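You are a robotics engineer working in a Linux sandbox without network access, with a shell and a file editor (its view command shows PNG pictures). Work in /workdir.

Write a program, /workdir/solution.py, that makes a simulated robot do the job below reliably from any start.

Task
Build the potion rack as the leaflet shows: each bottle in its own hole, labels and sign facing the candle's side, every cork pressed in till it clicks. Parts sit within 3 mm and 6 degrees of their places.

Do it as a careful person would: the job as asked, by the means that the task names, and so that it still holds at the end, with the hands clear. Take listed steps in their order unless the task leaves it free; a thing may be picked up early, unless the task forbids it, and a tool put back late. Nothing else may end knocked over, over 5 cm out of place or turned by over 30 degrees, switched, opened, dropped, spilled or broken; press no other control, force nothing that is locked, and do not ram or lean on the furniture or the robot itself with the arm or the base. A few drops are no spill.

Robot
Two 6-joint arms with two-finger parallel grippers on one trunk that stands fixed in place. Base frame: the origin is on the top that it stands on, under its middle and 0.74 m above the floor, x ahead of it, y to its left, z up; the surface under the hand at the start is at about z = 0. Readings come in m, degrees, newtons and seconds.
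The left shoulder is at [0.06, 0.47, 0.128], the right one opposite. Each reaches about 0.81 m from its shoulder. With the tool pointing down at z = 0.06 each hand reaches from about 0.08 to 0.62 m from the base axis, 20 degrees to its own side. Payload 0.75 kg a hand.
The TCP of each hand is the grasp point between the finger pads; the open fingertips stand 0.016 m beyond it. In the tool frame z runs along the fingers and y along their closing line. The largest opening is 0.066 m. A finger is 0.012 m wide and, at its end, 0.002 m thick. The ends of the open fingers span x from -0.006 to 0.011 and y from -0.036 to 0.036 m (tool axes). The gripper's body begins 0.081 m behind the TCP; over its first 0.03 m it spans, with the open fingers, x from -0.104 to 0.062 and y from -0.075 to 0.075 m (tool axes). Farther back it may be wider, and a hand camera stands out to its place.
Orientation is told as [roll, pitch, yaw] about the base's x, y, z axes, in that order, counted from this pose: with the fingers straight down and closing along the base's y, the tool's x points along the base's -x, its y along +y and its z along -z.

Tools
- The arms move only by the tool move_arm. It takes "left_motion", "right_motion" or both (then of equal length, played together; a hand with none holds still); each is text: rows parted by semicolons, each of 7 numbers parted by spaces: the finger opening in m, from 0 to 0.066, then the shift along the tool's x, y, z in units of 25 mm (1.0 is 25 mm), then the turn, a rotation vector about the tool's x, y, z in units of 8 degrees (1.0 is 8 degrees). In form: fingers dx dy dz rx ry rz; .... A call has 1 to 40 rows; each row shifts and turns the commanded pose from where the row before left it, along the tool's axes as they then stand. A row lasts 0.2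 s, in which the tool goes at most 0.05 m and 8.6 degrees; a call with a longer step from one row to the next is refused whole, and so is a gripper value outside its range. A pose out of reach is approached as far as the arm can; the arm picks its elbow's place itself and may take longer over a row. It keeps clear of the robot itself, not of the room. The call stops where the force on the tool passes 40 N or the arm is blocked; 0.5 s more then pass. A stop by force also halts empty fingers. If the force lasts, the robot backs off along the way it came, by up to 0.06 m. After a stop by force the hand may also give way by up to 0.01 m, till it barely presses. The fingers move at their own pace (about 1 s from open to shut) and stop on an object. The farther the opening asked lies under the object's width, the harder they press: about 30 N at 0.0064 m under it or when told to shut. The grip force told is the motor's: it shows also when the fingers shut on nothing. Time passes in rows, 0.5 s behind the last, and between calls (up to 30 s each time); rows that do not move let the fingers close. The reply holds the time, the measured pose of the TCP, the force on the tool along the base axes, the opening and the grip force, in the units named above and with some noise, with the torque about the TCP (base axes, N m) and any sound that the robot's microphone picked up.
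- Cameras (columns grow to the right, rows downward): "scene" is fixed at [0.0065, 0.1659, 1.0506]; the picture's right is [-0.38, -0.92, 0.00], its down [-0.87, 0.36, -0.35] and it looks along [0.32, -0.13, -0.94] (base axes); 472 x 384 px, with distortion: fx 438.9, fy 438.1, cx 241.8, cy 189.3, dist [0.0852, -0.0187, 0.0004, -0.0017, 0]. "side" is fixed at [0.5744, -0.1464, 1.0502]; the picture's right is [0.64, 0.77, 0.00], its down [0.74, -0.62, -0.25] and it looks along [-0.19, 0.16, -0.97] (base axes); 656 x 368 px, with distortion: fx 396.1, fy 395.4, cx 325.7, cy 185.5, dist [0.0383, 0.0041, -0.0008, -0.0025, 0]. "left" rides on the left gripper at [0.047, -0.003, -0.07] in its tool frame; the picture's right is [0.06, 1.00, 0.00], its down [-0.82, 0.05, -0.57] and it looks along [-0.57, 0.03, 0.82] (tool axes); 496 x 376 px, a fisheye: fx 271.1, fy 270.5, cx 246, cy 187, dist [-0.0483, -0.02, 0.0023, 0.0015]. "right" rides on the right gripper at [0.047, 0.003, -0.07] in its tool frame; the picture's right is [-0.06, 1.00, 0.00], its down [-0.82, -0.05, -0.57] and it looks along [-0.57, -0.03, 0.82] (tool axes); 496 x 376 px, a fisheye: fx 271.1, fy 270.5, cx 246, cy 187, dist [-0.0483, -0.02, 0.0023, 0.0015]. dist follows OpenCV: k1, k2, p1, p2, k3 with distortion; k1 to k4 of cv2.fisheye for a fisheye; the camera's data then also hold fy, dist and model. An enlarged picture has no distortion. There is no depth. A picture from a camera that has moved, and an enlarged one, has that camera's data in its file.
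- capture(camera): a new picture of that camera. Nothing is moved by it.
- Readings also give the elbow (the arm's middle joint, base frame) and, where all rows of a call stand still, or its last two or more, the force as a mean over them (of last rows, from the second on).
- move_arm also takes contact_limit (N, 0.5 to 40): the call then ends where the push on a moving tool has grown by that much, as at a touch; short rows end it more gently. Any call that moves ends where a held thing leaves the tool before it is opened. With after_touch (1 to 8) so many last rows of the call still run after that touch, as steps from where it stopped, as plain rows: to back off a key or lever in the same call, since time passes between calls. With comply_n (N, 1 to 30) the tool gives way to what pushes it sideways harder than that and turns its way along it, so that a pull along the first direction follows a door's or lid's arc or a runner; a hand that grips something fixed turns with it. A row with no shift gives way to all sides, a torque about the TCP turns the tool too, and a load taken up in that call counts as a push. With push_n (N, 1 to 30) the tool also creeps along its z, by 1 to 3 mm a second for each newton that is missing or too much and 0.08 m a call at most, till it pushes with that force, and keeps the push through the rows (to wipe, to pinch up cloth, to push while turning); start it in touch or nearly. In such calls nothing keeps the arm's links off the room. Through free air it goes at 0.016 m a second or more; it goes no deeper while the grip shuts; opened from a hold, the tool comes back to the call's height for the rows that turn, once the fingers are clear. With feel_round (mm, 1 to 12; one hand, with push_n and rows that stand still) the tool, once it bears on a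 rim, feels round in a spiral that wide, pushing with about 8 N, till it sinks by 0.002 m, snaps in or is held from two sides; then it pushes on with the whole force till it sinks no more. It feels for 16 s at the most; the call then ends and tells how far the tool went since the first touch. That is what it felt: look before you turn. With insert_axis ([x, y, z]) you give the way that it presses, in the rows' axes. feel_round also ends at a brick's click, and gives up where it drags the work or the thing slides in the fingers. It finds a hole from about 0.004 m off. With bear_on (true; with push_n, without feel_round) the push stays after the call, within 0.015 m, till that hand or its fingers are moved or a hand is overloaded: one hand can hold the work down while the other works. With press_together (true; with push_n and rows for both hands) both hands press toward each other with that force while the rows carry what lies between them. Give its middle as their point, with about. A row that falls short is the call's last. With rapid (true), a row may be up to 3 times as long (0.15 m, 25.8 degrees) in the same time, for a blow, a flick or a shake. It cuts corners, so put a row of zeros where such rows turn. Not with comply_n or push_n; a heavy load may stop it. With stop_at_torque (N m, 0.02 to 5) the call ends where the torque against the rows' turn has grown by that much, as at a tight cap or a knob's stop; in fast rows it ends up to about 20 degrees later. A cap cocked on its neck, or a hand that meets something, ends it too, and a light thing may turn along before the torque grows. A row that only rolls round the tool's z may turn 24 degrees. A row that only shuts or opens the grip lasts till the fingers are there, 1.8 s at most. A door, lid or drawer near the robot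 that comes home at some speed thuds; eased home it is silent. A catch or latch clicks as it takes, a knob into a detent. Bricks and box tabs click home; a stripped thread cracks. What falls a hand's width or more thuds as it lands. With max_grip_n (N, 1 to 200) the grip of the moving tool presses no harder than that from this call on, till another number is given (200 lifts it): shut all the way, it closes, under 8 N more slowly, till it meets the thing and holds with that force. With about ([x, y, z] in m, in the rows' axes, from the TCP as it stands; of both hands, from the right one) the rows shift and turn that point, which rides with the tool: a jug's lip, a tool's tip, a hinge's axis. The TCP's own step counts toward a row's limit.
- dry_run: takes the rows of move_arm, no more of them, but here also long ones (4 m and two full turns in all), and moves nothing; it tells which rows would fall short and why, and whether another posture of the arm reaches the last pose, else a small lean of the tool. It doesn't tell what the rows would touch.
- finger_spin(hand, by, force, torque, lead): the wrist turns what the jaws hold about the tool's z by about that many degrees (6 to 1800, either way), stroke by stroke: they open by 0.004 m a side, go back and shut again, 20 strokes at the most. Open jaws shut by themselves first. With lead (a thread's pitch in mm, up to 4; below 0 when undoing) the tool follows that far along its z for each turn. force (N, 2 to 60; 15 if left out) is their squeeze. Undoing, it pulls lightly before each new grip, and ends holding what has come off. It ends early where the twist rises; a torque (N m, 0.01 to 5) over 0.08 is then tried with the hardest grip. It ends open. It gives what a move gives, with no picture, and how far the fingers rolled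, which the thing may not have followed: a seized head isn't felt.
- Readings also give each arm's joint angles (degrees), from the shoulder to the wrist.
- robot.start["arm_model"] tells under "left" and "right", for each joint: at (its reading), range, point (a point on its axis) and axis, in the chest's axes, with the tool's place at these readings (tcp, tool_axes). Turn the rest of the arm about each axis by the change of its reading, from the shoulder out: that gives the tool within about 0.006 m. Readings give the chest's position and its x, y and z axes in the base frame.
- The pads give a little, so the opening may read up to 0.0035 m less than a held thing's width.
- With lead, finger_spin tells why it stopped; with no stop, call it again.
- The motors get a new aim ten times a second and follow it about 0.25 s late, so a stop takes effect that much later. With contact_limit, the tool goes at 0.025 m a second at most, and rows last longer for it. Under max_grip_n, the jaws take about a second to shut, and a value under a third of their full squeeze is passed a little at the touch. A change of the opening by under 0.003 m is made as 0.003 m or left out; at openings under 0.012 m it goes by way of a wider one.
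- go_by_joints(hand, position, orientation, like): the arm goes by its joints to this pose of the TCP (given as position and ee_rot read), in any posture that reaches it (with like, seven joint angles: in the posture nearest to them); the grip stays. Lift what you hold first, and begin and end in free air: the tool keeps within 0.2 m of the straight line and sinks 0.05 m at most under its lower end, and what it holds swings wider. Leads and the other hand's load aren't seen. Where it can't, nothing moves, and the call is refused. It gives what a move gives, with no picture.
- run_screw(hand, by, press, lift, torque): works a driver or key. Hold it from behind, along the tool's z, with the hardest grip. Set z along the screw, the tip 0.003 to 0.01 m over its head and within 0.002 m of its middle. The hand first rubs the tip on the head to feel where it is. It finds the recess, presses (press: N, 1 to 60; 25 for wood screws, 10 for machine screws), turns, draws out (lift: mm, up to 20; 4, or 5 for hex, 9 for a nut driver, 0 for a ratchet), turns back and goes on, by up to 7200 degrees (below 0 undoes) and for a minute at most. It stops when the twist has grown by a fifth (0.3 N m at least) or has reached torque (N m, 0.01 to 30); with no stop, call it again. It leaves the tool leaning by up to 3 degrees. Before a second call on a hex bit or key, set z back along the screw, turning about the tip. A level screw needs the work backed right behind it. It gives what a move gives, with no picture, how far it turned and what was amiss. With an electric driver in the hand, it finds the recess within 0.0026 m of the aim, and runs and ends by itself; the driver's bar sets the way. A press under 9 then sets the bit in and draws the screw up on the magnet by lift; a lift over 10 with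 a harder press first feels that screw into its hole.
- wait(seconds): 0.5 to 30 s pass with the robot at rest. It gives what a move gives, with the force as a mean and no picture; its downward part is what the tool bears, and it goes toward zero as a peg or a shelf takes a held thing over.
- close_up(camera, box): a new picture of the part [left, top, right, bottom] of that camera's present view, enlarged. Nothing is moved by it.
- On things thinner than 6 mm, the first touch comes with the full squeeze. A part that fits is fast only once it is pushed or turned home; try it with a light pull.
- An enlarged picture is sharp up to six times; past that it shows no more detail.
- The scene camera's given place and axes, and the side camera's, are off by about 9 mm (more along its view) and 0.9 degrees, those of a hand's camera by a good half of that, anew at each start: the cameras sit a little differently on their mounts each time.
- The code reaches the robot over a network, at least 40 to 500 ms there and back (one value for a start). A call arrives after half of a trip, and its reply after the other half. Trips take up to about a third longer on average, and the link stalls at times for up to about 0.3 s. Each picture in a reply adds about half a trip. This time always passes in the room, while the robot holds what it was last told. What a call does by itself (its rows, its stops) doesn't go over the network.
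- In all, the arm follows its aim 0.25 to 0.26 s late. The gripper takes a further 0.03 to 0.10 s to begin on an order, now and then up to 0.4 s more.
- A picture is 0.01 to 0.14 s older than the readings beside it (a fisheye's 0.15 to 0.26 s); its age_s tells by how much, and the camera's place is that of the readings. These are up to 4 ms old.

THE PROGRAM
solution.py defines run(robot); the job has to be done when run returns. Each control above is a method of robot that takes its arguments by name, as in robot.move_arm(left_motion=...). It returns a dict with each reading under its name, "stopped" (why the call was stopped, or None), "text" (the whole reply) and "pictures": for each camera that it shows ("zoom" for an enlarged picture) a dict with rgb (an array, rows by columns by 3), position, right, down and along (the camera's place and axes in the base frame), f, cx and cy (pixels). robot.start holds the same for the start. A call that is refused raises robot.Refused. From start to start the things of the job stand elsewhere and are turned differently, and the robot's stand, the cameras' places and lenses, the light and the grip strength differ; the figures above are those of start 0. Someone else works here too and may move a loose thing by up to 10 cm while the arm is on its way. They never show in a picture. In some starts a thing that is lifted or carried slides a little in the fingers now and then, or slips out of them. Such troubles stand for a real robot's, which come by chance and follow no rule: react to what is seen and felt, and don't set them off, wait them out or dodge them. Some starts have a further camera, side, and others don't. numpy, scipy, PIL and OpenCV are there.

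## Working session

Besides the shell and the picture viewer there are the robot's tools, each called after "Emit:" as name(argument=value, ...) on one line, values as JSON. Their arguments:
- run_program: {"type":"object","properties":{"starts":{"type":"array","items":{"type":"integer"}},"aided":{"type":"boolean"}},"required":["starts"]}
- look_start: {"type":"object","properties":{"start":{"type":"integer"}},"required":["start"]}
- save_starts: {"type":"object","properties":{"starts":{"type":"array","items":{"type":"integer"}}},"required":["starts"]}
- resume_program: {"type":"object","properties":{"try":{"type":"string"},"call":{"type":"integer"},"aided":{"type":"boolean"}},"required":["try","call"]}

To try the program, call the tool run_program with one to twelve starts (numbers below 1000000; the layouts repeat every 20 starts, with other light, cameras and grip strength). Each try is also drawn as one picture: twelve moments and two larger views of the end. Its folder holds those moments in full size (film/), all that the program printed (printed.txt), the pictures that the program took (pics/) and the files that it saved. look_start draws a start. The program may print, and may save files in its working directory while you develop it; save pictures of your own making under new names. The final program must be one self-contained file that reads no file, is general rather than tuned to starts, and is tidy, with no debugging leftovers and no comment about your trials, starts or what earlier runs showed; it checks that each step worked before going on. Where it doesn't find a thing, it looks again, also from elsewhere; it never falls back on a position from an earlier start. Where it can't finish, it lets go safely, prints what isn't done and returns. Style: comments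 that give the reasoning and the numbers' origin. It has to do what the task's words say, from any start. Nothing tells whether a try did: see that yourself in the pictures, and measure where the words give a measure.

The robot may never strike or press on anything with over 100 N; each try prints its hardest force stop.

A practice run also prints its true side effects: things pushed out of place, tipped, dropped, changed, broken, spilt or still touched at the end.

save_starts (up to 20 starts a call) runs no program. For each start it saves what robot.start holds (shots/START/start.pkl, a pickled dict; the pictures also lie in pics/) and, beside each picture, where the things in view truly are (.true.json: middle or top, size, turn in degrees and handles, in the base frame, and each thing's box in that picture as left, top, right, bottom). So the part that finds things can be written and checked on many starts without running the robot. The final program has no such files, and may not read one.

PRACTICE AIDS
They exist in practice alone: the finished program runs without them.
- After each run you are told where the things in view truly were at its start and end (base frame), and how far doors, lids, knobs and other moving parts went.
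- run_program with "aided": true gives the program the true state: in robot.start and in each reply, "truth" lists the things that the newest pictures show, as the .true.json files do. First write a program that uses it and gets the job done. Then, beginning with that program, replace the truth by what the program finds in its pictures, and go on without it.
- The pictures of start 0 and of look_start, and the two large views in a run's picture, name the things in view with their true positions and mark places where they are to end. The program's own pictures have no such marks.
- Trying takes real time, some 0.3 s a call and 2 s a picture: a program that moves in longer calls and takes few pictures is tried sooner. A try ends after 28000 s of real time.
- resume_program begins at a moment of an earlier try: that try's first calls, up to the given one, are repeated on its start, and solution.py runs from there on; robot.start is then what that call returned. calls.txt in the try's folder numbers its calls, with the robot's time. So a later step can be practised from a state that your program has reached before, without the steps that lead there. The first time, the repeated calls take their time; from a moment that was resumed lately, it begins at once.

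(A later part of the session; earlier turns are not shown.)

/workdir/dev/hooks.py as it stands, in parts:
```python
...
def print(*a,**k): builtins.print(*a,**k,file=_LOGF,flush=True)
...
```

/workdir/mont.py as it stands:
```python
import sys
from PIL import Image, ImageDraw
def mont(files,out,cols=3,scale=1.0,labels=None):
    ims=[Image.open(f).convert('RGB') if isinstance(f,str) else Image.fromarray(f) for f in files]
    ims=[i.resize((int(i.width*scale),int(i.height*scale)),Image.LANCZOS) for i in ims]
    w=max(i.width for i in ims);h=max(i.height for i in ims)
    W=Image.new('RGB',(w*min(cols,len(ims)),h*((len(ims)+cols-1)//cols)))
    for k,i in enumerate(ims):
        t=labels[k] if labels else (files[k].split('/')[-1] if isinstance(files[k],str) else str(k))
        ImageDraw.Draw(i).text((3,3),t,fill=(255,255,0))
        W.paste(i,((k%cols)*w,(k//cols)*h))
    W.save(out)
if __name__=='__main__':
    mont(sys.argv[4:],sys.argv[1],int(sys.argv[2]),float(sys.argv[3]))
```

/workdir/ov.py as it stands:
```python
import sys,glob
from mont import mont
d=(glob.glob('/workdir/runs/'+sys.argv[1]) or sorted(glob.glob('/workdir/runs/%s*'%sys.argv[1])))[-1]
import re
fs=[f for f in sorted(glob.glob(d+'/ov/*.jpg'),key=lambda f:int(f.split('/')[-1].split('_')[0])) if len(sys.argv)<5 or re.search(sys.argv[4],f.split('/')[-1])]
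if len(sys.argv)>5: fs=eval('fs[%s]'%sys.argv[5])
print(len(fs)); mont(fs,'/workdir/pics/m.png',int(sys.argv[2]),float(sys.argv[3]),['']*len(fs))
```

```bash
cd /workdir && python3 - <<'E'
import numpy as np
np.set_printoptions(precision=2,suppress=True,linewidth=200)
rows=[l.split() for l in open('runs/064_start25/servo.txt')]
k=0
for r in rows:
    if r[3]=='shelf' and ('sink' in r[2] or 'line_up' in r[2] or 'lower' in r[2]):
        x=np.array(r[5:],float); q0,a0,q,a,f=x[:6],x[6:12],x[12:18],x[18:24],x[24:]
        print(r[0],r[2].split('/')[1][:6].ljust(6),'da',a-a0,'dq',q-q0,'lag',a-q)
        k+=1
        if k==1: print(q)
        if k>62: break
E
```

```text
272 lower  da [-0.05  3.73  7.83 -0.49 -6.49  1.23] dq [-0.02  1.23  6.84 -0.27 -6.21  1.18] lag [-0.03  2.43 -0.21 -0.29 -0.16  0.16]
[ 61.56  42.17  40.45 -12.03  88.94  61.73]
273 line_u da [-0.05  0.    0.    0.    0.    0.  ] dq [-0.01  0.01  0.    0.    0.01 -0.02] lag [-0.07  2.42 -0.21 -0.29 -0.17  0.18]
274 line_u da [-0.03  0.    0.    0.    0.    0.  ] dq [-0.01  0.05  0.07  0.   -0.02 -0.01] lag [-0.09  2.37 -0.28 -0.29 -0.15  0.19]
275 line_u da [ 0.    0.   -0.53  0.    0.    0.  ] dq [-0.02  0.12 -0.01  0.01 -0.1  -0.04] lag [-0.07  2.25 -0.8  -0.3  -0.05  0.23]
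276 line_u da [ 0.   -1.31  0.    0.    0.    0.  ] dq [ 0.    0.04  0.58 -0.14 -0.49  0.12] lag [-0.07  0.9  -1.38 -0.16  0.44  0.1 ]
277 sink   da [ 0.   -0.82  0.    0.    0.    0.  ] dq [-0.03  0.07  0.09 -0.1   0.19  0.17] lag [-0.04  0.01 -1.47 -0.06  0.25 -0.07]
278 sink   da [ 0.   -0.37  0.    0.    0.    0.  ] dq [ 0.01 -0.02 -0.05  0.01 -0.19  0.01] lag [-0.05 -0.34 -1.42 -0.07  0.44 -0.08]
279 sink   da [ 0.   -0.32  0.    0.    0.    0.  ] dq [-0.02 -0.29 -0.23 -0.05  0.24 -0.01] lag [-0.03 -0.37 -1.2  -0.01  0.2  -0.07]
280 sink   da [ 0.   -0.32  0.    0.    0.    0.  ] dq [ 0.02  0.02  0.06 -0.08 -0.11 -0.06] lag [-0.05 -0.7  -1.26  0.07  0.31 -0.  ]
281 lower  da [ 0.    3.51 -0.37  0.47  0.3  -0.36] dq [ 0.    0.27 -0.94  0.42  0.81 -0.37] lag [-0.04  2.55 -0.7   0.12 -0.2   0.01]
282 line_u da [-0.03 -1.64  0.    0.    0.    0.  ] dq [ 0.01  0.05 -0.01  0.09 -0.09  0.09] lag [-0.09  0.86 -0.68  0.03 -0.11 -0.09]
283 line_u da [-0.07 -0.79  0.47  0.    0.    0.  ] dq [-0.04 -0.1   0.25 -0.   -0.15 -0.07] lag [-0.12  0.17 -0.46  0.03  0.04 -0.02]
284 line_u da [-0.04 -0.31  0.3   0.    0.    0.  ] dq [-0.04  0.02  0.41 -0.01 -0.17  0.03] lag [-0.11 -0.16 -0.58  0.04  0.21 -0.05]
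285 line_u da [ 0.   -0.12 -0.36  0.    0.    0.  ] dq [ 0.02 -0.43 -0.21  0.03  0.34 -0.05] lag [-0.13  0.15 -0.73  0.01 -0.13  0.  ]
286 line_u da [ 0.    0.   -0.39  0.    0.    0.  ] dq [-0.04 -0.03 -0.24  0.01 -0.03 -0.07] lag [-0.09  0.18 -0.88 -0.   -0.11  0.08]
287 sink   da [ 0.   -0.46  0.    0.    0.    0.  ] dq [ 0.   -0.06 -0.06  0.01 -0.45  0.01] lag [-0.09 -0.21 -0.81 -0.02  0.34  0.07]
288 sink   da [ 0.   -0.32  0.    0.    0.    0.  ] dq [ 0.   -0.2  -0.13 -0.06  0.24  0.01] lag [-0.09 -0.33 -0.68  0.04  0.1   0.06]
289 sink   da [ 0.   -0.32  0.    0.    0.    0.  ] dq [-0.01 -0.01 -0.    0.   -0.01 -0.01] lag [-0.08 -0.63 -0.68  0.04  0.11  0.06]
290 sink   da [ 0.   -0.31  0.    0.    0.    0.  ] dq [ 0.05  0.03  0.07 -0.04 -0.39  0.07] lag [-0.14 -0.97 -0.75  0.07  0.5  -0.01]
291 lower  da [ 0.46  3.97 -0.55 -0.47  0.24  0.35] dq [ 0.22  0.55 -0.27 -0.4   0.54  0.18] lag [ 0.1   2.45 -1.03  0.01  0.19  0.16]
292 line_u da [ 0.   -1.51  0.64  0.    0.    0.  ] dq [ 0.06  0.08  0.65 -0.1  -0.17  0.08] lag [ 0.04  0.86 -1.04  0.11  0.36  0.08]
293 line_u da [-0.06 -0.7  -0.23  0.    0.    0.  ] dq [-0.02 -0.06  0.05  0.   -0.11  0.  ] lag [ 0.    0.22 -1.32  0.11  0.47  0.08]
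294 line_u da [ 0.   -0.29 -0.14  0.    0.    0.  ] dq [ 0.    0.    0.04  0.   -0.04  0.01] lag [ 0.   -0.08 -1.5   0.11  0.51  0.08]
295 line_u da [ 0.   -0.13 -0.14  0.    0.    0.  ] dq [ 0.01 -0.02 -0.02  0.    0.    0.01] lag [-0.   -0.19 -1.62  0.11  0.51  0.07]
296 line_u da [ 0.    0.   -0.12  0.    0.    0.  ] dq [ 0.01 -0.02 -0.04 -0.    0.02  0.  ] lag [-0.01 -0.16 -1.7   0.11  0.49  0.07]
297 line_u da [ 0.    0.   -0.11  0.    0.    0.  ] dq [-0.   -0.04 -0.07  0.    0.03 -0.01] lag [-0.   -0.12 -1.74  0.11  0.46  0.08]
298 line_u da [ 0.    0.   -0.08  0.    0.    0.  ] dq [ 0.04 -0.37 -0.88 -0.05  0.4   0.03] lag [-0.04  0.24 -0.94  0.15  0.06  0.05]
299 line_u da [-0.03  0.    0.7   0.    0.    0.  ] dq [-0.03  0.12  0.71  0.22 -0.37 -0.02] lag [-0.04  0.12 -0.94 -0.07  0.44  0.07]
300 line_u da [-0.07  0.    0.    0.    0.    0.  ] dq [ 0.02 -0.04  0.1  -0.05 -0.05  0.05] lag [-0.13  0.17 -1.05 -0.02  0.48  0.02]
301 line_u da [-0.07  1.08  0.    0.    0.    0.  ] dq [ 0.01 -0.01  0.02 -0.06  0.33  0.21] lag [-0.22  1.26 -1.07  0.04  0.16 -0.19]
302 line_u da [-0.07  0.   -0.3   0.    0.    0.  ] dq [ 0.01 -0.09 -0.16  0.    0.07 -0.01] lag [-0.29  1.35 -1.21  0.04  0.09 -0.18]
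303 line_u da [-0.07  0.   -0.21  0.    0.    0.  ] dq [-0.17  0.07 -0.32 -0.03  0.21 -0.25] lag [-0.19  1.27 -1.1   0.08 -0.12  0.07]
304 line_u da [ 0.26  0.   -0.15  0.    0.    0.  ] dq [-0.02 -0.03 -0.47  0.05  0.14 -0.01] lag [ 0.09  1.3  -0.78  0.03 -0.26  0.08]
305 line_u da [ 0.12 -0.83  0.46  0.    0.    0.  ] dq [ 0.02  0.09  0.82 -0.05 -0.59  0.27] lag [ 0.19  0.38 -1.14  0.08  0.33 -0.2 ]
306 line_u da [0.07 0.   0.   0.   0.   0.  ] dq [ 0.03  0.    0.04  0.   -0.05 -0.06] lag [ 0.23  0.38 -1.18  0.08  0.39 -0.14]
307 line_u da [0.04 0.   0.   0.   0.   0.  ] dq [ 0.12 -0.07 -0.13 -0.    0.26 -0.09] lag [ 0.15  0.45 -1.05  0.08  0.12 -0.04]
308 line_u da [-0.13  0.   -0.18  0.    0.    0.  ] dq [ 0.03  0.03 -0.    0.01 -0.21 -0.07] lag [-0.01  0.42 -1.22  0.07  0.33  0.03]
309 line_u da [-0.07  0.    0.    0.    0.    0.  ] dq [-0.01  0.    0.01  0.05 -0.11 -0.01] lag [-0.07  0.42 -1.24  0.02  0.44  0.04]
310 line_u da [-0.07  0.    0.    0.    0.    0.  ] dq [-0.04 -0.05 -0.09 -0.    0.05  0.05] lag [-0.11  0.47 -1.15  0.03  0.39 -0.01]
311 line_u da [-0.04  0.93  0.66  0.    0.    0.  ] dq [-0.04  0.11  0.21 -0.01  0.12 -0.02] lag [-0.11  1.29 -0.69  0.03  0.27  0.01]
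312 line_u da [ 0.    0.   -0.34  0.    0.    0.  ] dq [-0.02 -0.01 -0.04  0.04  0.17 -0.03] lag [-0.09  1.3  -0.99 -0.01  0.1   0.04]
313 line_u da [ 0.    0.   -0.29  0.    0.    0.  ] dq [ 0.04 -0.04 -0.33 -0.04  0.16 -0.02] lag [-0.13  1.34 -0.94  0.03 -0.06  0.06]
314 line_u da [ 0.    0.   -0.19  0.    0.    0.  ] dq [-0.01  0.08 -0.07  0.   -0.06  0.06] lag [-0.11  1.26 -1.06  0.03  0.01  0.01]
315 line_u da [ 0.  -0.8  0.   0.   0.   0. ] dq [-0.02  0.   -0.01  0.1  -0.39 -0.02] lag [-0.1   0.46 -1.05 -0.07  0.39  0.02]
316 sink   da [ 0.  -0.6  0.   0.   0.   0. ] dq [-0.04 -0.07  0.03 -0.05  0.21 -0.02] lag [-0.05 -0.07 -1.08 -0.02  0.19  0.05]
317 sink   da [ 0.   -0.33  0.    0.    0.    0.  ] dq [ 0.01 -0.02  0.43 -0.04 -0.37  0.01] lag [-0.07 -0.38 -1.51  0.02  0.55  0.04]
318 sink   da [ 0.   -0.32  0.    0.    0.    0.  ] dq [ 0.02 -0.15 -0.08 -0.05  0.03  0.03] lag [-0.08 -0.55 -1.43  0.07  0.52  0.  ]
319 sink   da [ 0.   -0.31  0.    0.    0.    0.  ] dq [-0.03 -0.09 -0.14  0.04  0.18 -0.04] lag [-0.06 -0.78 -1.29  0.03  0.34  0.05]
327 lower  da [-0.08  4.32  8.07  0.49 -6.22  0.94] dq [-0.03  1.46  6.41  0.48 -5.18  0.62] lag [-0.09  2.41 -0.26  0.04 -0.28  0.34]
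328 line_u da [-0.11 -1.66 -0.73  0.    0.    0.  ] dq [-0.03  0.09  0.25 -0.   -0.55  0.31] lag [-0.17  0.65 -1.23  0.04  0.27  0.02]
329 line_u da [-0.09 -0.63  0.    0.    0.    0.  ] dq [ 0.01  0.   -0.03 -0.05  0.14  0.1 ] lag [-0.26  0.02 -1.21  0.09  0.13 -0.08]
330 line_u da [-0.08 -0.37  0.    0.    0.    0.  ] dq [-0.15 -0.48 -0.34  0.12  0.28  0.06] lag [-0.19  0.13 -0.86 -0.03 -0.15 -0.14]
331 sink   da [ 0.   -0.43  0.    0.    0.    0.  ] dq [-0.06 -0.54 -0.26 -0.01  0.16 -0.01] lag [-0.14  0.24 -0.61 -0.01 -0.31 -0.13]
332 sink   da [ 0.   -0.49  0.    0.    0.    0.  ] dq [-0.01 -0.12  0.02  0.01 -0.39 -0.08] lag [-0.12 -0.13 -0.63 -0.03  0.08 -0.05]
333 sink   da [ 0.   -0.32  0.    0.    0.    0.  ] dq [-0.02  0.05  0.57 -0.   -0.51  0.09] lag [-0.1  -0.49 -1.2  -0.02  0.59 -0.14]
334 sink   da [ 0.   -0.31  0.    0.    0.    0.  ] dq [-0.01 -0.24  0.05 -0.01  0.15 -0.06] lag [-0.09 -0.57 -1.24 -0.01  0.44 -0.08]
340 lower  da [ 0.78  3.85  7.39 -0.76 -6.19  1.45] dq [ 0.62  1.42  6.6  -0.74 -5.9   1.34] lag [ 0.11  2.22 -0.72 -0.03  0.12  0.18]
341 line_u da [ 0.   -1.62 -0.48  0.    0.    0.  ] dq [ 0.01 -0.06 -0.56 -0.13  0.33  0.01] lag [ 0.1   0.65 -0.65  0.1  -0.21  0.17]
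342 line_u da [ 0.   -0.93  0.    0.    0.    0.  ] dq [ 0.04 -0.19 -0.08  0.14 -0.16 -0.04] lag [ 0.06 -0.09 -0.57 -0.04 -0.05  0.21]
343 line_u da [-0.1  -0.36  0.32  0.    0.    0.  ] dq [-0.   -0.21  0.29 -0.05 -0.2   0.01] lag [-0.04 -0.25 -0.54  0.01  0.16  0.21]
344 line_u da [-0.04 -0.13  0.25  0.    0.    0.  ] dq [-0.02 -0.32 -0.17  0.03  0.24  0.1 ] lag [-0.06 -0.06 -0.11 -0.02 -0.08  0.11]
345 line_u da [-0.04  0.    0.    0.    0.    0.  ] dq [ 0.04  0.12  0.47 -0.05 -0.24  0.12] lag [-0.14 -0.18 -0.58  0.03  0.16 -0.  ]
346 line_u da [-0.05  0.    0.    0.    0.    0.  ] dq [-0.03 -0.12  0.2   0.04  0.02 -0.07] lag [-0.16 -0.07 -0.78 -0.01  0.14  0.07]
```

```bash
cd /workdir && python3 build.py hooks.py && cat build.py
```

```text
import glob,sys
parts=[open(f).read() for f in sorted(glob.glob('/workdir/src/*.py'))]+[open('/workdir/dev/'+f).read() for f in sys.argv[1:]]
if 'hooks.py' in sys.argv: parts.append('run=guarded(run)\n')
open('/workdir/solution.py','w').write('\n'.join(parts))
```

Emit:
run_program(starts=[26,32,34,39,45,20,27,21], aided=true)

```text
start 26: the program ran to its end; ended at 1616 s after 1153 calls; force stops 0; side effects: none; picture: runs/069_start26/film.png
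truly, at the start (base frame, m): rack end middle [0.46, 0.275, 0.069], turned -90.0 degrees; rack end middle [0.46, -0.305, 0.069], turned -90.0 degrees; holed shelf middle [0.237, -0.015, 0.018], turned -90.0 degrees; potion bottle middle [0.144, 0.225, 0.015], turned 76.0 degrees; potion bottle middle [0.587, -0.27, 0.033], turned 95.0 degrees; potion bottle middle [0.495, 0.233, 0.041], turned -138.0 degrees; potion bottle middle [0.258, -0.31, 0.041], turned 91.0 degrees; potions sign middle [0.47, -0.015, 0.027], turned -90.0 degrees; resin candle middle [0.553, -0.368, 0.03], turned 77.0 degrees; cork stopper middle [0.352, 0.24, 0.018], turned 25.0 degrees; cork stopper middle [0.423, -0.163, 0.018], turned -66.0 degrees; cork stopper middle [0.402, 0.234, 0.018], turned 116.0 degrees; cork stopper middle [0.268, -0.148, 0.018], turned 73.0 degrees; potion rack plinth middle [0.335, -0.015, 0.015], turned -90.0 degrees; potion project board middle [0.355, -0.015, 0.008], turned -90.0 degrees; potion leaflet middle [0.616, -0.015, 0.133], turned -90.0 degrees
truly, at the end (base frame, m): rack end middle [0.346, 0.082, 0.074], turned -90.0 degrees; rack end middle [0.347, -0.112, 0.074], turned -90.0 degrees; holed shelf middle [0.347, -0.015, 0.041], turned -90.0 degrees; potion bottle middle [0.346, 0.055, 0.054], turned -90.0 degrees; potion bottle middle [0.347, 0.008, 0.054], turned -89.0 degrees; potion bottle middle [0.347, -0.037, 0.054], turned -90.0 degrees; potion bottle middle [0.346, -0.084, 0.054], turned -89.0 degrees; potions sign middle [0.347, -0.014, 0.132], turned -90.0 degrees; resin candle middle [0.306, -0.077, 0.042], turned 74.0 degrees; cork stopper middle [0.346, 0.055, 0.089], turned -46.0 degrees; cork stopper middle [0.346, -0.084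, 0.089], turned -163.0 degrees; cork stopper middle [0.347, 0.008, 0.089], turned 76.0 degrees; cork stopper middle [0.347, -0.037, 0.089], turned 145.0 degrees; purple t-shirt middle [0.333, 0.479, 0.032], its own corners (two of the hem, then the upper outer ends) [[0.254, 0.475, 0.001], [0.326, 0.483, 0.001], [0.382, 0.381, 0.001], [0.278, 0.556, 0.001]], the middle of its top edge [0.417, 0.457, 0.005], 20% lying open; cotton napkin middle [0.354, -0.488, 0.023], its own corners [[0.36, -0.498, 0.001], [0.314, -0.584, 0.001], [0.379, -0.514, 0.001], [0.401, -0.366, 0.001]], 21% lying open; potion rack plinth middle [0.335, -0.015, 0.015], turned -90.0 degrees
VERDICT ok 1153 116

start 32: the program ran to its end; ended at 2221 s after 1081 calls; force stops 0; side effects: none; picture: runs/069_start32/film.png
truly, at the start (base frame, m): rack end middle [0.41, 0.225, 0.069], turned -90.0 degrees; rack end middle [0.41, -0.355, 0.069], turned -90.0 degrees; holed shelf middle [0.187, -0.065, 0.018], turned -90.0 degrees; potion bottle middle [0.223, 0.308, 0.015], turned -36.0 degrees; potion bottle middle [0.208, -0.28, 0.041], turned -76.0 degrees; potion bottle middle [0.299, 0.322, 0.016], turned -102.0 degrees; potion bottle middle [0.166, -0.379, 0.041], turned 172.0 degrees; potions sign middle [0.42, -0.065, 0.027], turned -90.0 degrees; resin candle middle [0.357, -0.247, 0.038], turned -117.0 degrees; cork stopper middle [0.404, 0.2, 0.018], turned -92.0 degrees; cork stopper middle [0.345, -0.307, 0.018], turned -164.0 degrees; cork stopper middle [0.304, 0.094, 0.018], turned -103.0 degrees; cork stopper middle [0.171, -0.228, 0.018], turned 27.0 degrees; cotton napkin middle [0.304, -0.538, 0.023], its own corners [[0.31, -0.548, 0.001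], [0.264, -0.635, 0.001], [0.329, -0.564, 0.001], [0.351, -0.416, 0.001]], 21% lying open; potion rack plinth middle [0.285, -0.065, 0.015], turned -90.0 degrees; potion project board middle [0.305, -0.065, 0.008], turned -90.0 degrees
truly, at the end (base frame, m): rack end middle [0.296, 0.029, 0.074], turned -90.0 degrees; rack end middle [0.297, -0.165, 0.074], turned -90.0 degrees; holed shelf middle [0.296, -0.067, 0.041], turned -90.0 degrees; potion bottle middle [0.296, 0.001, 0.054], turned -90.0 degrees; potion bottle middle [0.296, -0.044, 0.054], turned -90.0 degrees; potion bottle middle [0.186, -0.067, 0.041], turned 90.0 degrees; potion bottle middle [0.166, -0.379, 0.041], turned 172.0 degrees; potions sign middle [0.42, -0.065, 0.027], turned -90.0 degrees; resin candle middle [0.357, -0.247, 0.038], turned -117.0 degrees; cork stopper middle [0.404, 0.2, 0.018], turned -92.0 degrees; cork stopper middle [0.345, -0.307, 0.018], turned -164.0 degrees; cork stopper middle [0.304, 0.094, 0.018], turned -103.0 degrees; cork stopper middle [0.171, -0.228, 0.018], turned 27.0 degrees; purple t-shirt middle [0.283, 0.43, 0.031], its own corners (two of the hem, then the upper outer ends) [[0.204, 0.425, 0.001], [0.276, 0.433, 0.001], [0.332, 0.332, 0.001], [0.228, 0.506, 0.001]], the middle of its top edge [0.367, 0.407, 0.005], 20% lying open; cotton napkin middle [0.304, -0.538, 0.023], its own corners [[0.31, -0.548, 0.001], [0.264, -0.635, 0.001], [0.329, -0.564, 0.001], [0.351, -0.416, 0.001]], 21% lying open; potion rack plinth middle [0.285, -0.065, 0.015], turned -90.0 degrees
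Stopped: the red bottle is not to be found
Not done: red bottle, blue bottle, cork of the green bottle, cork of the purple bottle, cork of the red bottle, cork of the blue bottle, sign, candle
VERDICT BAD 1081 234

start 34: the program ran to its end; ended at 1367 s after 909 calls; force stops 0; side effects: none; picture: runs/069_start34/film.png
truly, at the start (base frame, m): rack end middle [0.46, 0.275, 0.069], turned -90.0 degrees; rack end middle [0.46, -0.305, 0.069], turned -90.0 degrees; holed shelf middle [0.237, -0.015, 0.018], turned -90.0 degrees; potion bottle middle [0.361, 0.304, 0.041], turned -26.0 degrees; potion bottle middle [0.42, -0.118, 0.041], turned 35.0 degrees; potion bottle middle [0.369, 0.143, 0.041], turned 178.0 degrees; potion bottle middle [0.147, -0.211, 0.015], turned 29.0 degrees; potions sign middle [0.47, -0.015, 0.027], turned -90.0 degrees; resin candle middle [0.394, -0.325, 0.038], turned 177.0 degrees; cork stopper middle [0.576, 0.248, 0.01], turned -143.0 degrees; cork stopper middle [0.181, -0.251, 0.01], turned -53.0 degrees; cork stopper middle [0.215, 0.128, 0.018], turned -8.0 degrees; cork stopper middle [0.133, -0.34, 0.01], turned 38.0 degrees; potion rack plinth middle [0.335, -0.015, 0.015], turned -90.0 degrees; potion project board middle [0.355, -0.015, 0.008], turned -90.0 degrees; potion leaflet middle [0.616, -0.015, 0.133], turned -90.0 degrees
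truly, at the end (base frame, m): rack end middle [0.346, 0.083, 0.074], turned -90.0 degrees; rack end middle [0.347, -0.111, 0.074], turned -90.0 degrees; holed shelf middle [0.347, -0.014, 0.041], turned -90.0 degrees; potion bottle middle [0.346, 0.055, 0.054], turned -90.0 degrees; potion bottle middle [0.347, 0.009, 0.054], turned -90.0 degrees; potion bottle middle [0.346, -0.037, 0.054], turned -90.0 degrees; potion bottle middle [0.348, -0.082, 0.054], turned -90.0 degrees; potions sign middle [0.347, -0.015, 0.132], turned -90.0 degrees; resin candle middle [0.306, -0.077, 0.042], turned 27.0 degrees; cork stopper middle [0.346, 0.055, 0.089], turned 173.0 degrees; cork stopper middle [0.346, -0.037, 0.089], turned -137.0 degrees; cork stopper middle [0.347, 0.009, 0.089], turned 134.0 degrees; cork stopper middle [0.348, -0.082, 0.089], turned -102.0 degrees; purple t-shirt middle [0.333, 0.479, 0.032], its own corners (two of the hem, then the upper outer ends) [[0.254, 0.475, 0.001], [0.326, 0.483, 0.001], [0.382, 0.381, 0.001], [0.278, 0.556, 0.001]], the middle of its top edge [0.417, 0.457, 0.005], 20% lying open; cotton napkin middle [0.354, -0.488, 0.023], its own corners [[0.36, -0.498, 0.001], [0.314, -0.585, 0.001], [0.379, -0.514, 0.001], [0.401, -0.366, 0.001]], 21% lying open; potion rack plinth middle [0.335, -0.015, 0.015], turned -90.0 degrees
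VERDICT ok 909 107

start 39: the program ran to its end; ended at 1600 s after 1291 calls; force stops 0; side effects: none; picture: runs/069_start39/film.png
truly, at the start (base frame, m): rack end middle [0.41, 0.225, 0.069], turned -90.0 degrees; rack end middle [0.41, -0.355, 0.069], turned -90.0 degrees; holed shelf middle [0.187, -0.065, 0.018], turned -90.0 degrees; potion bottle middle [0.391, 0.31, 0.015], turned 128.0 degrees; potion bottle middle [0.293, -0.233, 0.041], turned -109.0 degrees; potion bottle middle [0.351, 0.245, 0.041], turned 12.0 degrees; potion bottle middle [0.264, -0.364, 0.041], turned -38.0 degrees; potions sign middle [0.42, -0.065, 0.027], turned -90.0 degrees; resin candle middle [0.361, -0.439, 0.01], turned -1.0 degrees; cork stopper middle [0.392, 0.174, 0.018], turned -105.0 degrees; cork stopper middle [0.372, -0.313, 0.018], turned 75.0 degrees; cork stopper middle [0.163, 0.121, 0.018], turned -112.0 degrees; cork stopper middle [0.245, -0.228, 0.018], turned 85.0 degrees; potion rack plinth middle [0.285, -0.065, 0.015], turned -90.0 degrees; potion project board middle [0.305, -0.065, 0.008], turned -90.0 degrees; potion leaflet middle [0.566, -0.065, 0.133], turned -90.0 degrees
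truly, at the end (base frame, m): rack end middle [0.297, 0.033, 0.074], turned -90.0 degrees; rack end middle [0.297, -0.161, 0.074], turned -90.0 degrees; holed shelf middle [0.297, -0.064, 0.041], turned -90.0 degrees; potion bottle middle [0.298, 0.005, 0.054], turned -90.0 degrees; potion bottle middle [0.298, -0.041, 0.054], turned -90.0 degrees; potion bottle middle [0.297, -0.087, 0.054], turned -90.0 degrees; potion bottle middle [0.297, -0.132, 0.054], turned -90.0 degrees; potions sign middle [0.297, -0.064, 0.132], turned -90.0 degrees; resin candle middle [0.257, -0.126, 0.042], turned -27.0 degrees; cork stopper middle [0.298, 0.005, 0.089], turned 150.0 degrees; cork stopper middle [0.297, -0.132, 0.089], turned -46.0 degrees; cork stopper middle [0.298, -0.041, 0.089], turned -96.0 degrees; cork stopper middle [0.297, -0.087, 0.089], turned 73.0 degrees; purple t-shirt middle [0.283, 0.431, 0.031], its own corners (two of the hem, then the upper outer ends) [[0.204, 0.425, 0.001], [0.276, 0.433, 0.001], [0.332, 0.331, 0.001], [0.228, 0.506, 0.001]], the middle of its top edge [0.367, 0.407, 0.005], 20% lying open; cotton napkin middle [0.304, -0.538, 0.023], its own corners [[0.31, -0.548, 0.001], [0.265, -0.635, 0.001], [0.329, -0.564, 0.001], [0.352, -0.416, 0.001]], 21% lying open; potion rack plinth middle [0.285, -0.064, 0.015], turned -90.0 degrees
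VERDICT ok 1291 140

start 45: the program ran to its end; ended at 1726 s after 1083 calls; force stops 0; side effects: none; picture: runs/069_start45/film.png
truly, at the start (base frame, m): rack end middle [0.46, 0.275, 0.069], turned -90.0 degrees; rack end middle [0.46, -0.305, 0.069], turned -90.0 degrees; holed shelf middle [0.237, -0.015, 0.018], turned -90.0 degrees; potion bottle middle [0.489, 0.204, 0.041], turned -100.0 degrees; potion bottle middle [0.155, -0.353, 0.015], turned 108.0 degrees; potion bottle middle [0.276, 0.282, 0.041], turned -104.0 degrees; potion bottle middle [0.414, -0.147, 0.041], turned 101.0 degrees; potions sign middle [0.47, -0.015, 0.027], turned -90.0 degrees; resin candle middle [0.405, -0.27, 0.038], turned -135.0 degrees; cork stopper middle [0.149, -0.09, 0.01], turned 67.0 degrees; cork stopper middle [0.577, -0.267, 0.01], turned 175.0 degrees; cork stopper middle [0.512, 0.309, 0.018], turned 172.0 degrees; cork stopper middle [0.519, -0.262, 0.018], turned -136.0 degrees; potion rack plinth middle [0.335, -0.015, 0.015], turned -90.0 degrees; potion project board middle [0.355, -0.015, 0.008], turned -90.0 degrees; potion leaflet middle [0.616, -0.015, 0.133], turned -90.0 degrees
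truly, at the end (base frame, m): rack end middle [0.347, 0.082, 0.074], turned -90.0 degrees; rack end middle [0.346, -0.112, 0.074], turned -90.0 degrees; holed shelf middle [0.347, -0.015, 0.041], turned -90.0 degrees; potion bottle middle [0.347, 0.053, 0.054], turned -90.0 degrees; potion bottle middle [0.348, 0.007, 0.054], turned -90.0 degrees; potion bottle middle [0.347, -0.039, 0.054], turned -90.0 degrees; potion bottle middle [0.347, -0.084, 0.054], turned -90.0 degrees; potions sign middle [0.347, -0.015, 0.132], turned -90.0 degrees; resin candle middle [0.306, -0.077, 0.042], turned 136.0 degrees; cork stopper middle [0.348, 0.007, 0.089], turned -19.0 degrees; cork stopper middle [0.347, -0.084, 0.089], turned -137.0 degrees; cork stopper middle [0.347, 0.053, 0.089], turned -9.0 degrees; cork stopper middle [0.347, -0.039, 0.089], turned -105.0 degrees; purple t-shirt middle [0.333, 0.479, 0.032], its own corners (two of the hem, then the upper outer ends) [[0.254, 0.475, 0.001], [0.326, 0.483, 0.001], [0.382, 0.381, 0.001], [0.278, 0.556, 0.001]], the middle of its top edge [0.417, 0.457, 0.005], 20% lying open; cotton napkin middle [0.354, -0.488, 0.023], its own corners [[0.36, -0.498, 0.001], [0.314, -0.584, 0.001], [0.379, -0.514, 0.001], [0.401, -0.366, 0.001]], 21% lying open; potion rack plinth middle [0.335, -0.015, 0.015], turned -90.0 degrees
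VERDICT ok 1083 105

start 20: the program ran to its end; ended at 1447 s after 1023 calls; force stops 0; side effects: none; picture: runs/069_start20/film.png
truly, at the start (base frame, m): rack end middle [0.46, 0.275, 0.069], turned -90.0 degrees; rack end middle [0.46, -0.305, 0.069], turned -90.0 degrees; holed shelf middle [0.237, -0.015, 0.018], turned -90.0 degrees; potion bottle middle [0.574, 0.299, 0.033], turned -45.0 degrees; potion bottle middle [0.211, -0.394, 0.033], turned -139.0 degrees; potion bottle middle [0.264, 0.26, 0.041], turned 153.0 degrees; potion bottle middle [0.486, -0.163, 0.041], turned -86.0 degrees; potions sign middle [0.47, -0.015, 0.027], turned -90.0 degrees; resin candle middle [0.563, -0.291, 0.03], turned 22.0 degrees; cork stopper middle [0.171, -0.088, 0.01], turned 13.0 degrees; cork stopper middle [0.219, -0.275, 0.018], turned 14.0 degrees; cork stopper middle [0.374, 0.2, 0.018], turned 121.0 degrees; cork stopper middle [0.305, -0.228, 0.018], turned 58.0 degrees; potion rack plinth middle [0.335, -0.015, 0.015], turned -90.0 degrees; potion project board middle [0.355, -0.015, 0.008], turned -90.0 degrees; potion leaflet middle [0.616, -0.015, 0.133], turned -90.0 degrees
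truly, at the end (base frame, m): rack end middle [0.347, 0.082, 0.074], turned -90.0 degrees; rack end middle [0.347, -0.112, 0.074], turned -90.0 degrees; holed shelf middle [0.347, -0.015, 0.041], turned -90.0 degrees; potion bottle middle [0.347, 0.053, 0.054], turned -90.0 degrees; potion bottle middle [0.348, 0.008, 0.054], turned -90.0 degrees; potion bottle middle [0.347, -0.039, 0.054], turned -90.0 degrees; potion bottle middle [0.347, -0.084, 0.054], turned -90.0 degrees; potions sign middle [0.347, -0.015, 0.132], turned -90.0 degrees; resin candle middle [0.307, -0.077, 0.042], turned -41.0 degrees; cork stopper middle [0.348, 0.008, 0.089], turned -122.0 degrees; cork stopper middle [0.347, -0.084, 0.089], turned 16.0 degrees; cork stopper middle [0.347, 0.053, 0.089], turned 45.0 degrees; cork stopper middle [0.347, -0.039, 0.089], turned 13.0 degrees; purple t-shirt middle [0.333, 0.479, 0.032], its own corners (two of the hem, then the upper outer ends) [[0.254, 0.475, 0.001], [0.326, 0.483, 0.001], [0.382, 0.381, 0.001], [0.278, 0.556, 0.001]], the middle of its top edge [0.417, 0.457, 0.005], 20% lying open; cotton napkin middle [0.354, -0.488, 0.023], its own corners [[0.36, -0.498, 0.001], [0.314, -0.585, 0.001], [0.379, -0.514, 0.001], [0.401, -0.366, 0.001]], 21% lying open; potion rack plinth middle [0.335, -0.015, 0.015], turned -90.0 degrees
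VERDICT ok 1023 93

start 27: the program ran to its end; ended at 1448 s after 860 calls; force stops 0; side effects: none; picture: runs/069_start27/film.png
truly, at the start (base frame, m): rack end middle [0.46, 0.275, 0.069], turned -90.0 degrees; rack end middle [0.46, -0.305, 0.069], turned -90.0 degrees; holed shelf middle [0.237, -0.015, 0.018], turned -90.0 degrees; potion bottle middle [0.384, 0.239, 0.041], turned 141.0 degrees; potion bottle middle [0.285, -0.192, 0.041], turned 148.0 degrees; potion bottle middle [0.393, 0.16, 0.041], turned -156.0 degrees; potion bottle middle [0.394, -0.314, 0.041], turned -43.0 degrees; potions sign middle [0.47, -0.015, 0.027], turned -90.0 degrees; resin candle middle [0.269, -0.331, 0.038], turned 27.0 degrees; cork stopper middle [0.272, 0.133, 0.018], turned 15.0 degrees; cork stopper middle [0.406, -0.111, 0.018], turned 142.0 degrees; cork stopper middle [0.558, 0.299, 0.01], turned -95.0 degrees; cork stopper middle [0.125, -0.102, 0.01], turned -164.0 degrees; potion rack plinth middle [0.335, -0.015, 0.015], turned -90.0 degrees; potion project board middle [0.355, -0.015, 0.008], turned -90.0 degrees; purple t-shirt middle [0.333, 0.479, 0.032], its own corners (two of the hem, then the upper outer ends) [[0.254, 0.475, 0.001], [0.326, 0.483, 0.001], [0.382, 0.381, 0.001], [0.278, 0.556, 0.001]], the middle of its top edge [0.417, 0.457, 0.005], 20% lying open
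truly, at the end (base frame, m): rack end middle [0.347, 0.083, 0.074], turned -90.0 degrees; rack end middle [0.347, -0.111, 0.074], turned -90.0 degrees; holed shelf middle [0.346, -0.014, 0.041], turned -90.0 degrees; potion bottle middle [0.347, 0.054, 0.054], turned -90.0 degrees; potion bottle middle [0.346, 0.009, 0.054], turned -90.0 degrees; potion bottle middle [0.347, -0.037, 0.054], turned -90.0 degrees; potion bottle middle [0.346, -0.083, 0.054], turned -90.0 degrees; potions sign middle [0.347, -0.014, 0.132], turned -90.0 degrees; resin candle middle [0.307, -0.076, 0.042], turned -47.0 degrees; cork stopper middle [0.346, 0.009, 0.089], turned -1.0 degrees; cork stopper middle [0.346, -0.083, 0.089], turned 101.0 degrees; cork stopper middle [0.347, 0.054, 0.089], turned -139.0 degrees; cork stopper middle [0.347, -0.037, 0.089], turned 77.0 degrees; purple t-shirt middle [0.333, 0.479, 0.032], its own corners (two of the hem, then the upper outer ends) [[0.254, 0.475, 0.001], [0.326, 0.483, 0.001], [0.382, 0.381, 0.001], [0.278, 0.556, 0.001]], the middle of its top edge [0.417, 0.457, 0.005], 20% lying open; cotton napkin middle [0.354, -0.488, 0.023], its own corners [[0.36, -0.498, 0.001], [0.314, -0.584, 0.001], [0.379, -0.514, 0.001], [0.401, -0.366, 0.001]], 21% lying open; potion rack plinth middle [0.335, -0.015, 0.015], turned -90.0 degrees
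VERDICT ok 860 91

start 21: the program ran to its end; ended at 1611 s after 1115 calls; force stops 0; side effects: none; picture: runs/069_start21/film.png
truly, at the start (base frame, m): rack end middle [0.46, 0.275, 0.069], turned -90.0 degrees; rack end middle [0.46, -0.305, 0.069], turned -90.0 degrees; holed shelf middle [0.237, -0.015, 0.018], turned -90.0 degrees; potion bottle middle [0.599, 0.247, 0.033], turned 117.0 degrees; potion bottle middle [0.357, -0.336, 0.041], turned 55.0 degrees; potion bottle middle [0.471, 0.232, 0.041], turned -99.0 degrees; potion bottle middle [0.109, -0.122, 0.033], turned -124.0 degrees; potions sign middle [0.47, -0.015, 0.027], turned -90.0 degrees; resin candle middle [0.46, -0.378, 0.008], turned -179.0 degrees; cork stopper middle [0.166, -0.018, 0.01], turned -148.0 degrees; cork stopper middle [0.454, -0.268, 0.018], turned -97.0 degrees; cork stopper middle [0.285, 0.156, 0.018], turned -116.0 degrees; cork stopper middle [0.437, -0.094, 0.018], turned 68.0 degrees; potion rack plinth middle [0.335, -0.015, 0.015], turned -90.0 degrees; potion project board middle [0.355, -0.015, 0.008], turned -90.0 degrees; potion leaflet middle [0.616, -0.015, 0.133], turned -90.0 degrees
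truly, at the end (base frame, m): rack end middle [0.347, 0.082, 0.074], turned -90.0 degrees; rack end middle [0.347, -0.112, 0.074], turned -90.0 degrees; holed shelf middle [0.346, -0.015, 0.041], turned -90.0 degrees; potion bottle middle [0.346, 0.055, 0.054], turned -90.0 degrees; potion bottle middle [0.347, 0.009, 0.054], turned -90.0 degrees; potion bottle middle [0.347, -0.038, 0.054], turned -90.0 degrees; potion bottle middle [0.346, -0.083, 0.054], turned -89.0 degrees; potions sign middle [0.347, -0.015, 0.132], turned -90.0 degrees; resin candle middle [0.306, -0.077, 0.042], turned 135.0 degrees; cork stopper middle [0.347, 0.009, 0.089], turned 102.0 degrees; cork stopper middle [0.346, -0.083, 0.089], turned -63.0 degrees; cork stopper middle [0.346, 0.055, 0.089], turned 168.0 degrees; cork stopper middle [0.347, -0.038, 0.089], turned 172.0 degrees; purple t-shirt middle [0.333, 0.479, 0.032], its own corners (two of the hem, then the upper outer ends) [[0.254, 0.475, 0.001], [0.326, 0.483, 0.001], [0.382, 0.381, 0.001], [0.278, 0.556, 0.001]], the middle of its top edge [0.417, 0.457, 0.005], 20% lying open; cotton napkin middle [0.354, -0.488, 0.023], its own corners [[0.36, -0.498, 0.001], [0.314, -0.584, 0.001], [0.379, -0.514, 0.001], [0.401, -0.366, 0.001]], 21% lying open; potion rack plinth middle [0.335, -0.015, 0.015], turned -90.0 degrees
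VERDICT ok 1115 96
```

```bash
cd /workdir; grep -H "FAIL\|FOLLOW\|STOP" runs/069_*/log.txt | sed 's/runs.069_//; s/.log.txt//' | cut -c1-170; awk '/CHECKPOINT purple/{f=1} f{print}' runs/069_start32/log.txt | grep -v "dry\|^   rack\|plinth\|tone\|^tile" | cut -c1-220 | head -70
```

```text
start20:  FAIL candle 956 the candle does not go in
start21:  FAIL shelf 457 the shelf does not go in
start26:  FAIL cork of the blue bottle 970 the cork of the blue bottle is not where it was
start32:  FAIL red bottle 541 the red bottle is not where it was
start39:   [382] STOP stopped in row 6 (left hand): the held thing left the tool; the commanded pose is now the measured one
start39:  FAIL green bottle 382 stopped in row 6 (left hand): the held thing left the tool; the commanded pose is now the measured o
CHECKPOINT purple_bottle call 486
   [487] TRUTH potion bottle [296.0, -44.0, 54.0] -90.0 0
   pre red bottle 0.76 0.72 160 [ 0.96 -0.86  0.08  0.01  1.62  1.5 ]
   strokes 0.9 0.011
   strokes 0.35 0.007
   pre red bottle 0.8 0.76 157 [ 0.32  0.33  0.37 -0.9  -0.18  0.43]
   strokes 0.76 0.011
   strokes 0.3 0.016
plan red bottle inf [('left', [180.0, -60.0], 1.0, 3.9, [188.0, -66.0, 8.0], 0), ('right', [-90.0, 10.0], 0.1, 0.2, [300.0, -89.0, 21.0], 0)]
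   pre red bottle 0.67 0.68 155 [ 1.01  0.33 -0.    0.87  0.98 -0.07]
   at grasp [-0.22  0.2  -0.23  0.51 -1.18 -0.19] 1 [-0.1   0.26 -0.17  0.32 -0.27 -0.51]
   hold red bottle 0.8 0.75 [ 0.03 -0.07 -0.03 -0.4  -0.15 -0.09] 0.0288
plan red bottle inf [('left', [-180.0, -60.0], 0.0, 3.9, [188.0, -66.0, 8.0], 0), ('right', [-90.0, 10.0], 0.1, 0.2, [300.0, -89.0, 21.0], 0)]
   hold red bottle 0.75 0.66 [-0.02  0.01  0.06 -0.12 -0.02  0.09] 0.0288
      lined 23      sink [-0.4  1.1  0.3] [0.9 0.7 0.4] [1.  0.5 0.3] [-3.3  8.   7.4]
   pre red bottle 0.64 0.6 154 [-0.93 -0.4  -0.98  1.46 -1.17 -1.56]
plan red bottle 3.41 [('right', [-90.0, 10.0], 0.2, 0.2, [300.0, -89.0, 21.0], 0)]
   [538] TRUTH potion bottle [186.0, -67.0, 41.0] 90.0 180
   pre red bottle 0.38 0.37 90 [ 0.26 -0.44  1.09  3.93 -1.81  2.06]
  FAIL red bottle 541 the red bottle is not where it was
   inspect bottle red 0.53 1.0 [187.1 -42.2  18.8] 95
   inspect bottle red 0.43 0.98 [183.9 -69.8  21.4] 90
   inspect bottle red 0.45 1.0 [186.2 -66.3  47.3] 1
   inspect bottle red 0.59 0.99 [188.6 -67.   51.7] 1
   inspect bottle None 0.51 0.46 [166.8  -6.4  22.7] 90
   inspect bottle red 0.48 1.0 [191.7 -60.9  41.8] 3
   inspect bottle red 0.49 1.02 [191.3 -60.7  41.4] 2
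   inspect bottle red 0.52 1.01 [187.9 -67.2  49.9] 0
   inspect bottle red 0.42 1.02 [187.9 -73.1  42.5] 3
   inspect bottle red 0.49 1.0 [190.9 -61.7  42. ] 3
   inspect bottle red 0.55 1.0 [187.1 -91.5  24.3] 89
   inspect bottle red 0.49 1.0 [186.7 -66.7  48.1] 1
   inspect bottle red 0.5 1.0 [191.3 -60.8  41.7] 2
   inspect bottle red 0.5 0.99 [187.  -92.5  20.7] 92
   inspect bottle red 0.56 1.02 [187.8 -66.9  50.3] 2
   inspect bottle purple 0.32 0.28 [292.6 390.6  14.9] 90
   inspect bottle purple 0.6 0.2 [358.5 400.2  14.9] 90
   inspect bottle purple 0.39 1.02 [329.9 366.2  15.3] 90
   inspect bottle red 0.49 1.0 [191.1 -61.5  42. ] 3
   inspect bottle red 0.5 0.63 [186.7 -93.1  23.1] 90
   inspect bottle red 0.42 1.02 [185.5 -66.4  46.2] 1
   inspect bottle red 0.44 0.83 [189.9 -71.8  23.3] 90
   inspect bottle red 0.43 1.01 [185.2 -66.   45.3] 1
   inspect bottle red 0.57 0.93 [219.1 -81.4  21.7] 92
   inspect bottle red 0.46 1.01 [188.3 -62.8  41.9] 2
   inspect bottle red 0.43 1.0 [187.4 -73.6  42.5] 2
   inspect bottle red 0.55 0.98 [187.4 -66.7  50. ] 2
   route -1.9 [11.0, 11.0]
   route -1.3 [11.0, 11.0]
   inspect bottle red 0.33 1.01 [187.9 -72.1  43.8] 2
   inspect bottle red 0.38 1.0 [190.9 -63.4  42.1] 2
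   inspect bottle red 0.59 1.0 [187.6 -66.6  50.2] 1
   inspect bottle red 0.45 0.99 [188.3 -63.4  42.3] 2
   inspect bottle red 0.47 1.0 [171.7 -69.6  22.3] 91
   inspect bottle red 0.44 1.01 [185.2 -66.2  45.7] 1
   inspect bottle red 0.61 0.55 [198.5 -45.4  24. ] 89
   inspect bottle red 0.4 0.81 [180.5 -88.9  23.3] 90
   inspect bottle red 0.42 1.0 [185.2 -66.1  45.1] 2
   inspect bottle purple 0.43 0.43 [305.1 397.8  15. ] 90
   inspect bottle purple 0.25 0.25 [317.  421.8  33.1] 0
   inspect bottle purple 0.39 0.41 [248.4 427.8  14.8] 90
   inspect bottle red 0.45 0.82 [191.6 -61.   42.1] 2
   inspect bottle red 0.45 1.01 [171.7 -69.1  22.6] 90
   inspect bottle red 0.5 0.95 [187.5 -66.8  48.9] 0
   inspect bottle red 0.48 1.01 [191.3 -60.8  41.5] 3
   inspect bottle red 0.44 1.0 [183.8 -70.2  21.1] 90
   inspect bottle red 0.39 1.0 [182.7 -64.9  41.3] 3
   route -1.53 [11.0, 11.0]
   route -3.03 [11.0, 11.0]
   inspect bottle red 0.46 1.0 [188.2 -62.8  41.9] 2
```

```bash
cd /workdir && grep "inspect bottle" runs/069_start32/log.txt | head -6; python3 ov.py 069_start32 4 0.8 "red_bottle|inspect_bottle" 0:12
```

```text
   inspect bottle green 0.75 1.0 [228.  306.9  15.9] 89
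   inspect bottle red 0.65 0.99 [301.4 306.3  15.1] 91
   inspect bottle purple 0.71 1.0 [ 209.8 -280.8   41.2] 0
   inspect bottle blue 0.76 1.0 [ 167.3 -379.9   40.6] 0
   inspect bottle red 0.53 1.0 [187.1 -42.2  18.8] 95
   inspect bottle red 0.43 0.98 [183.9 -69.8  21.4] 90
12
```

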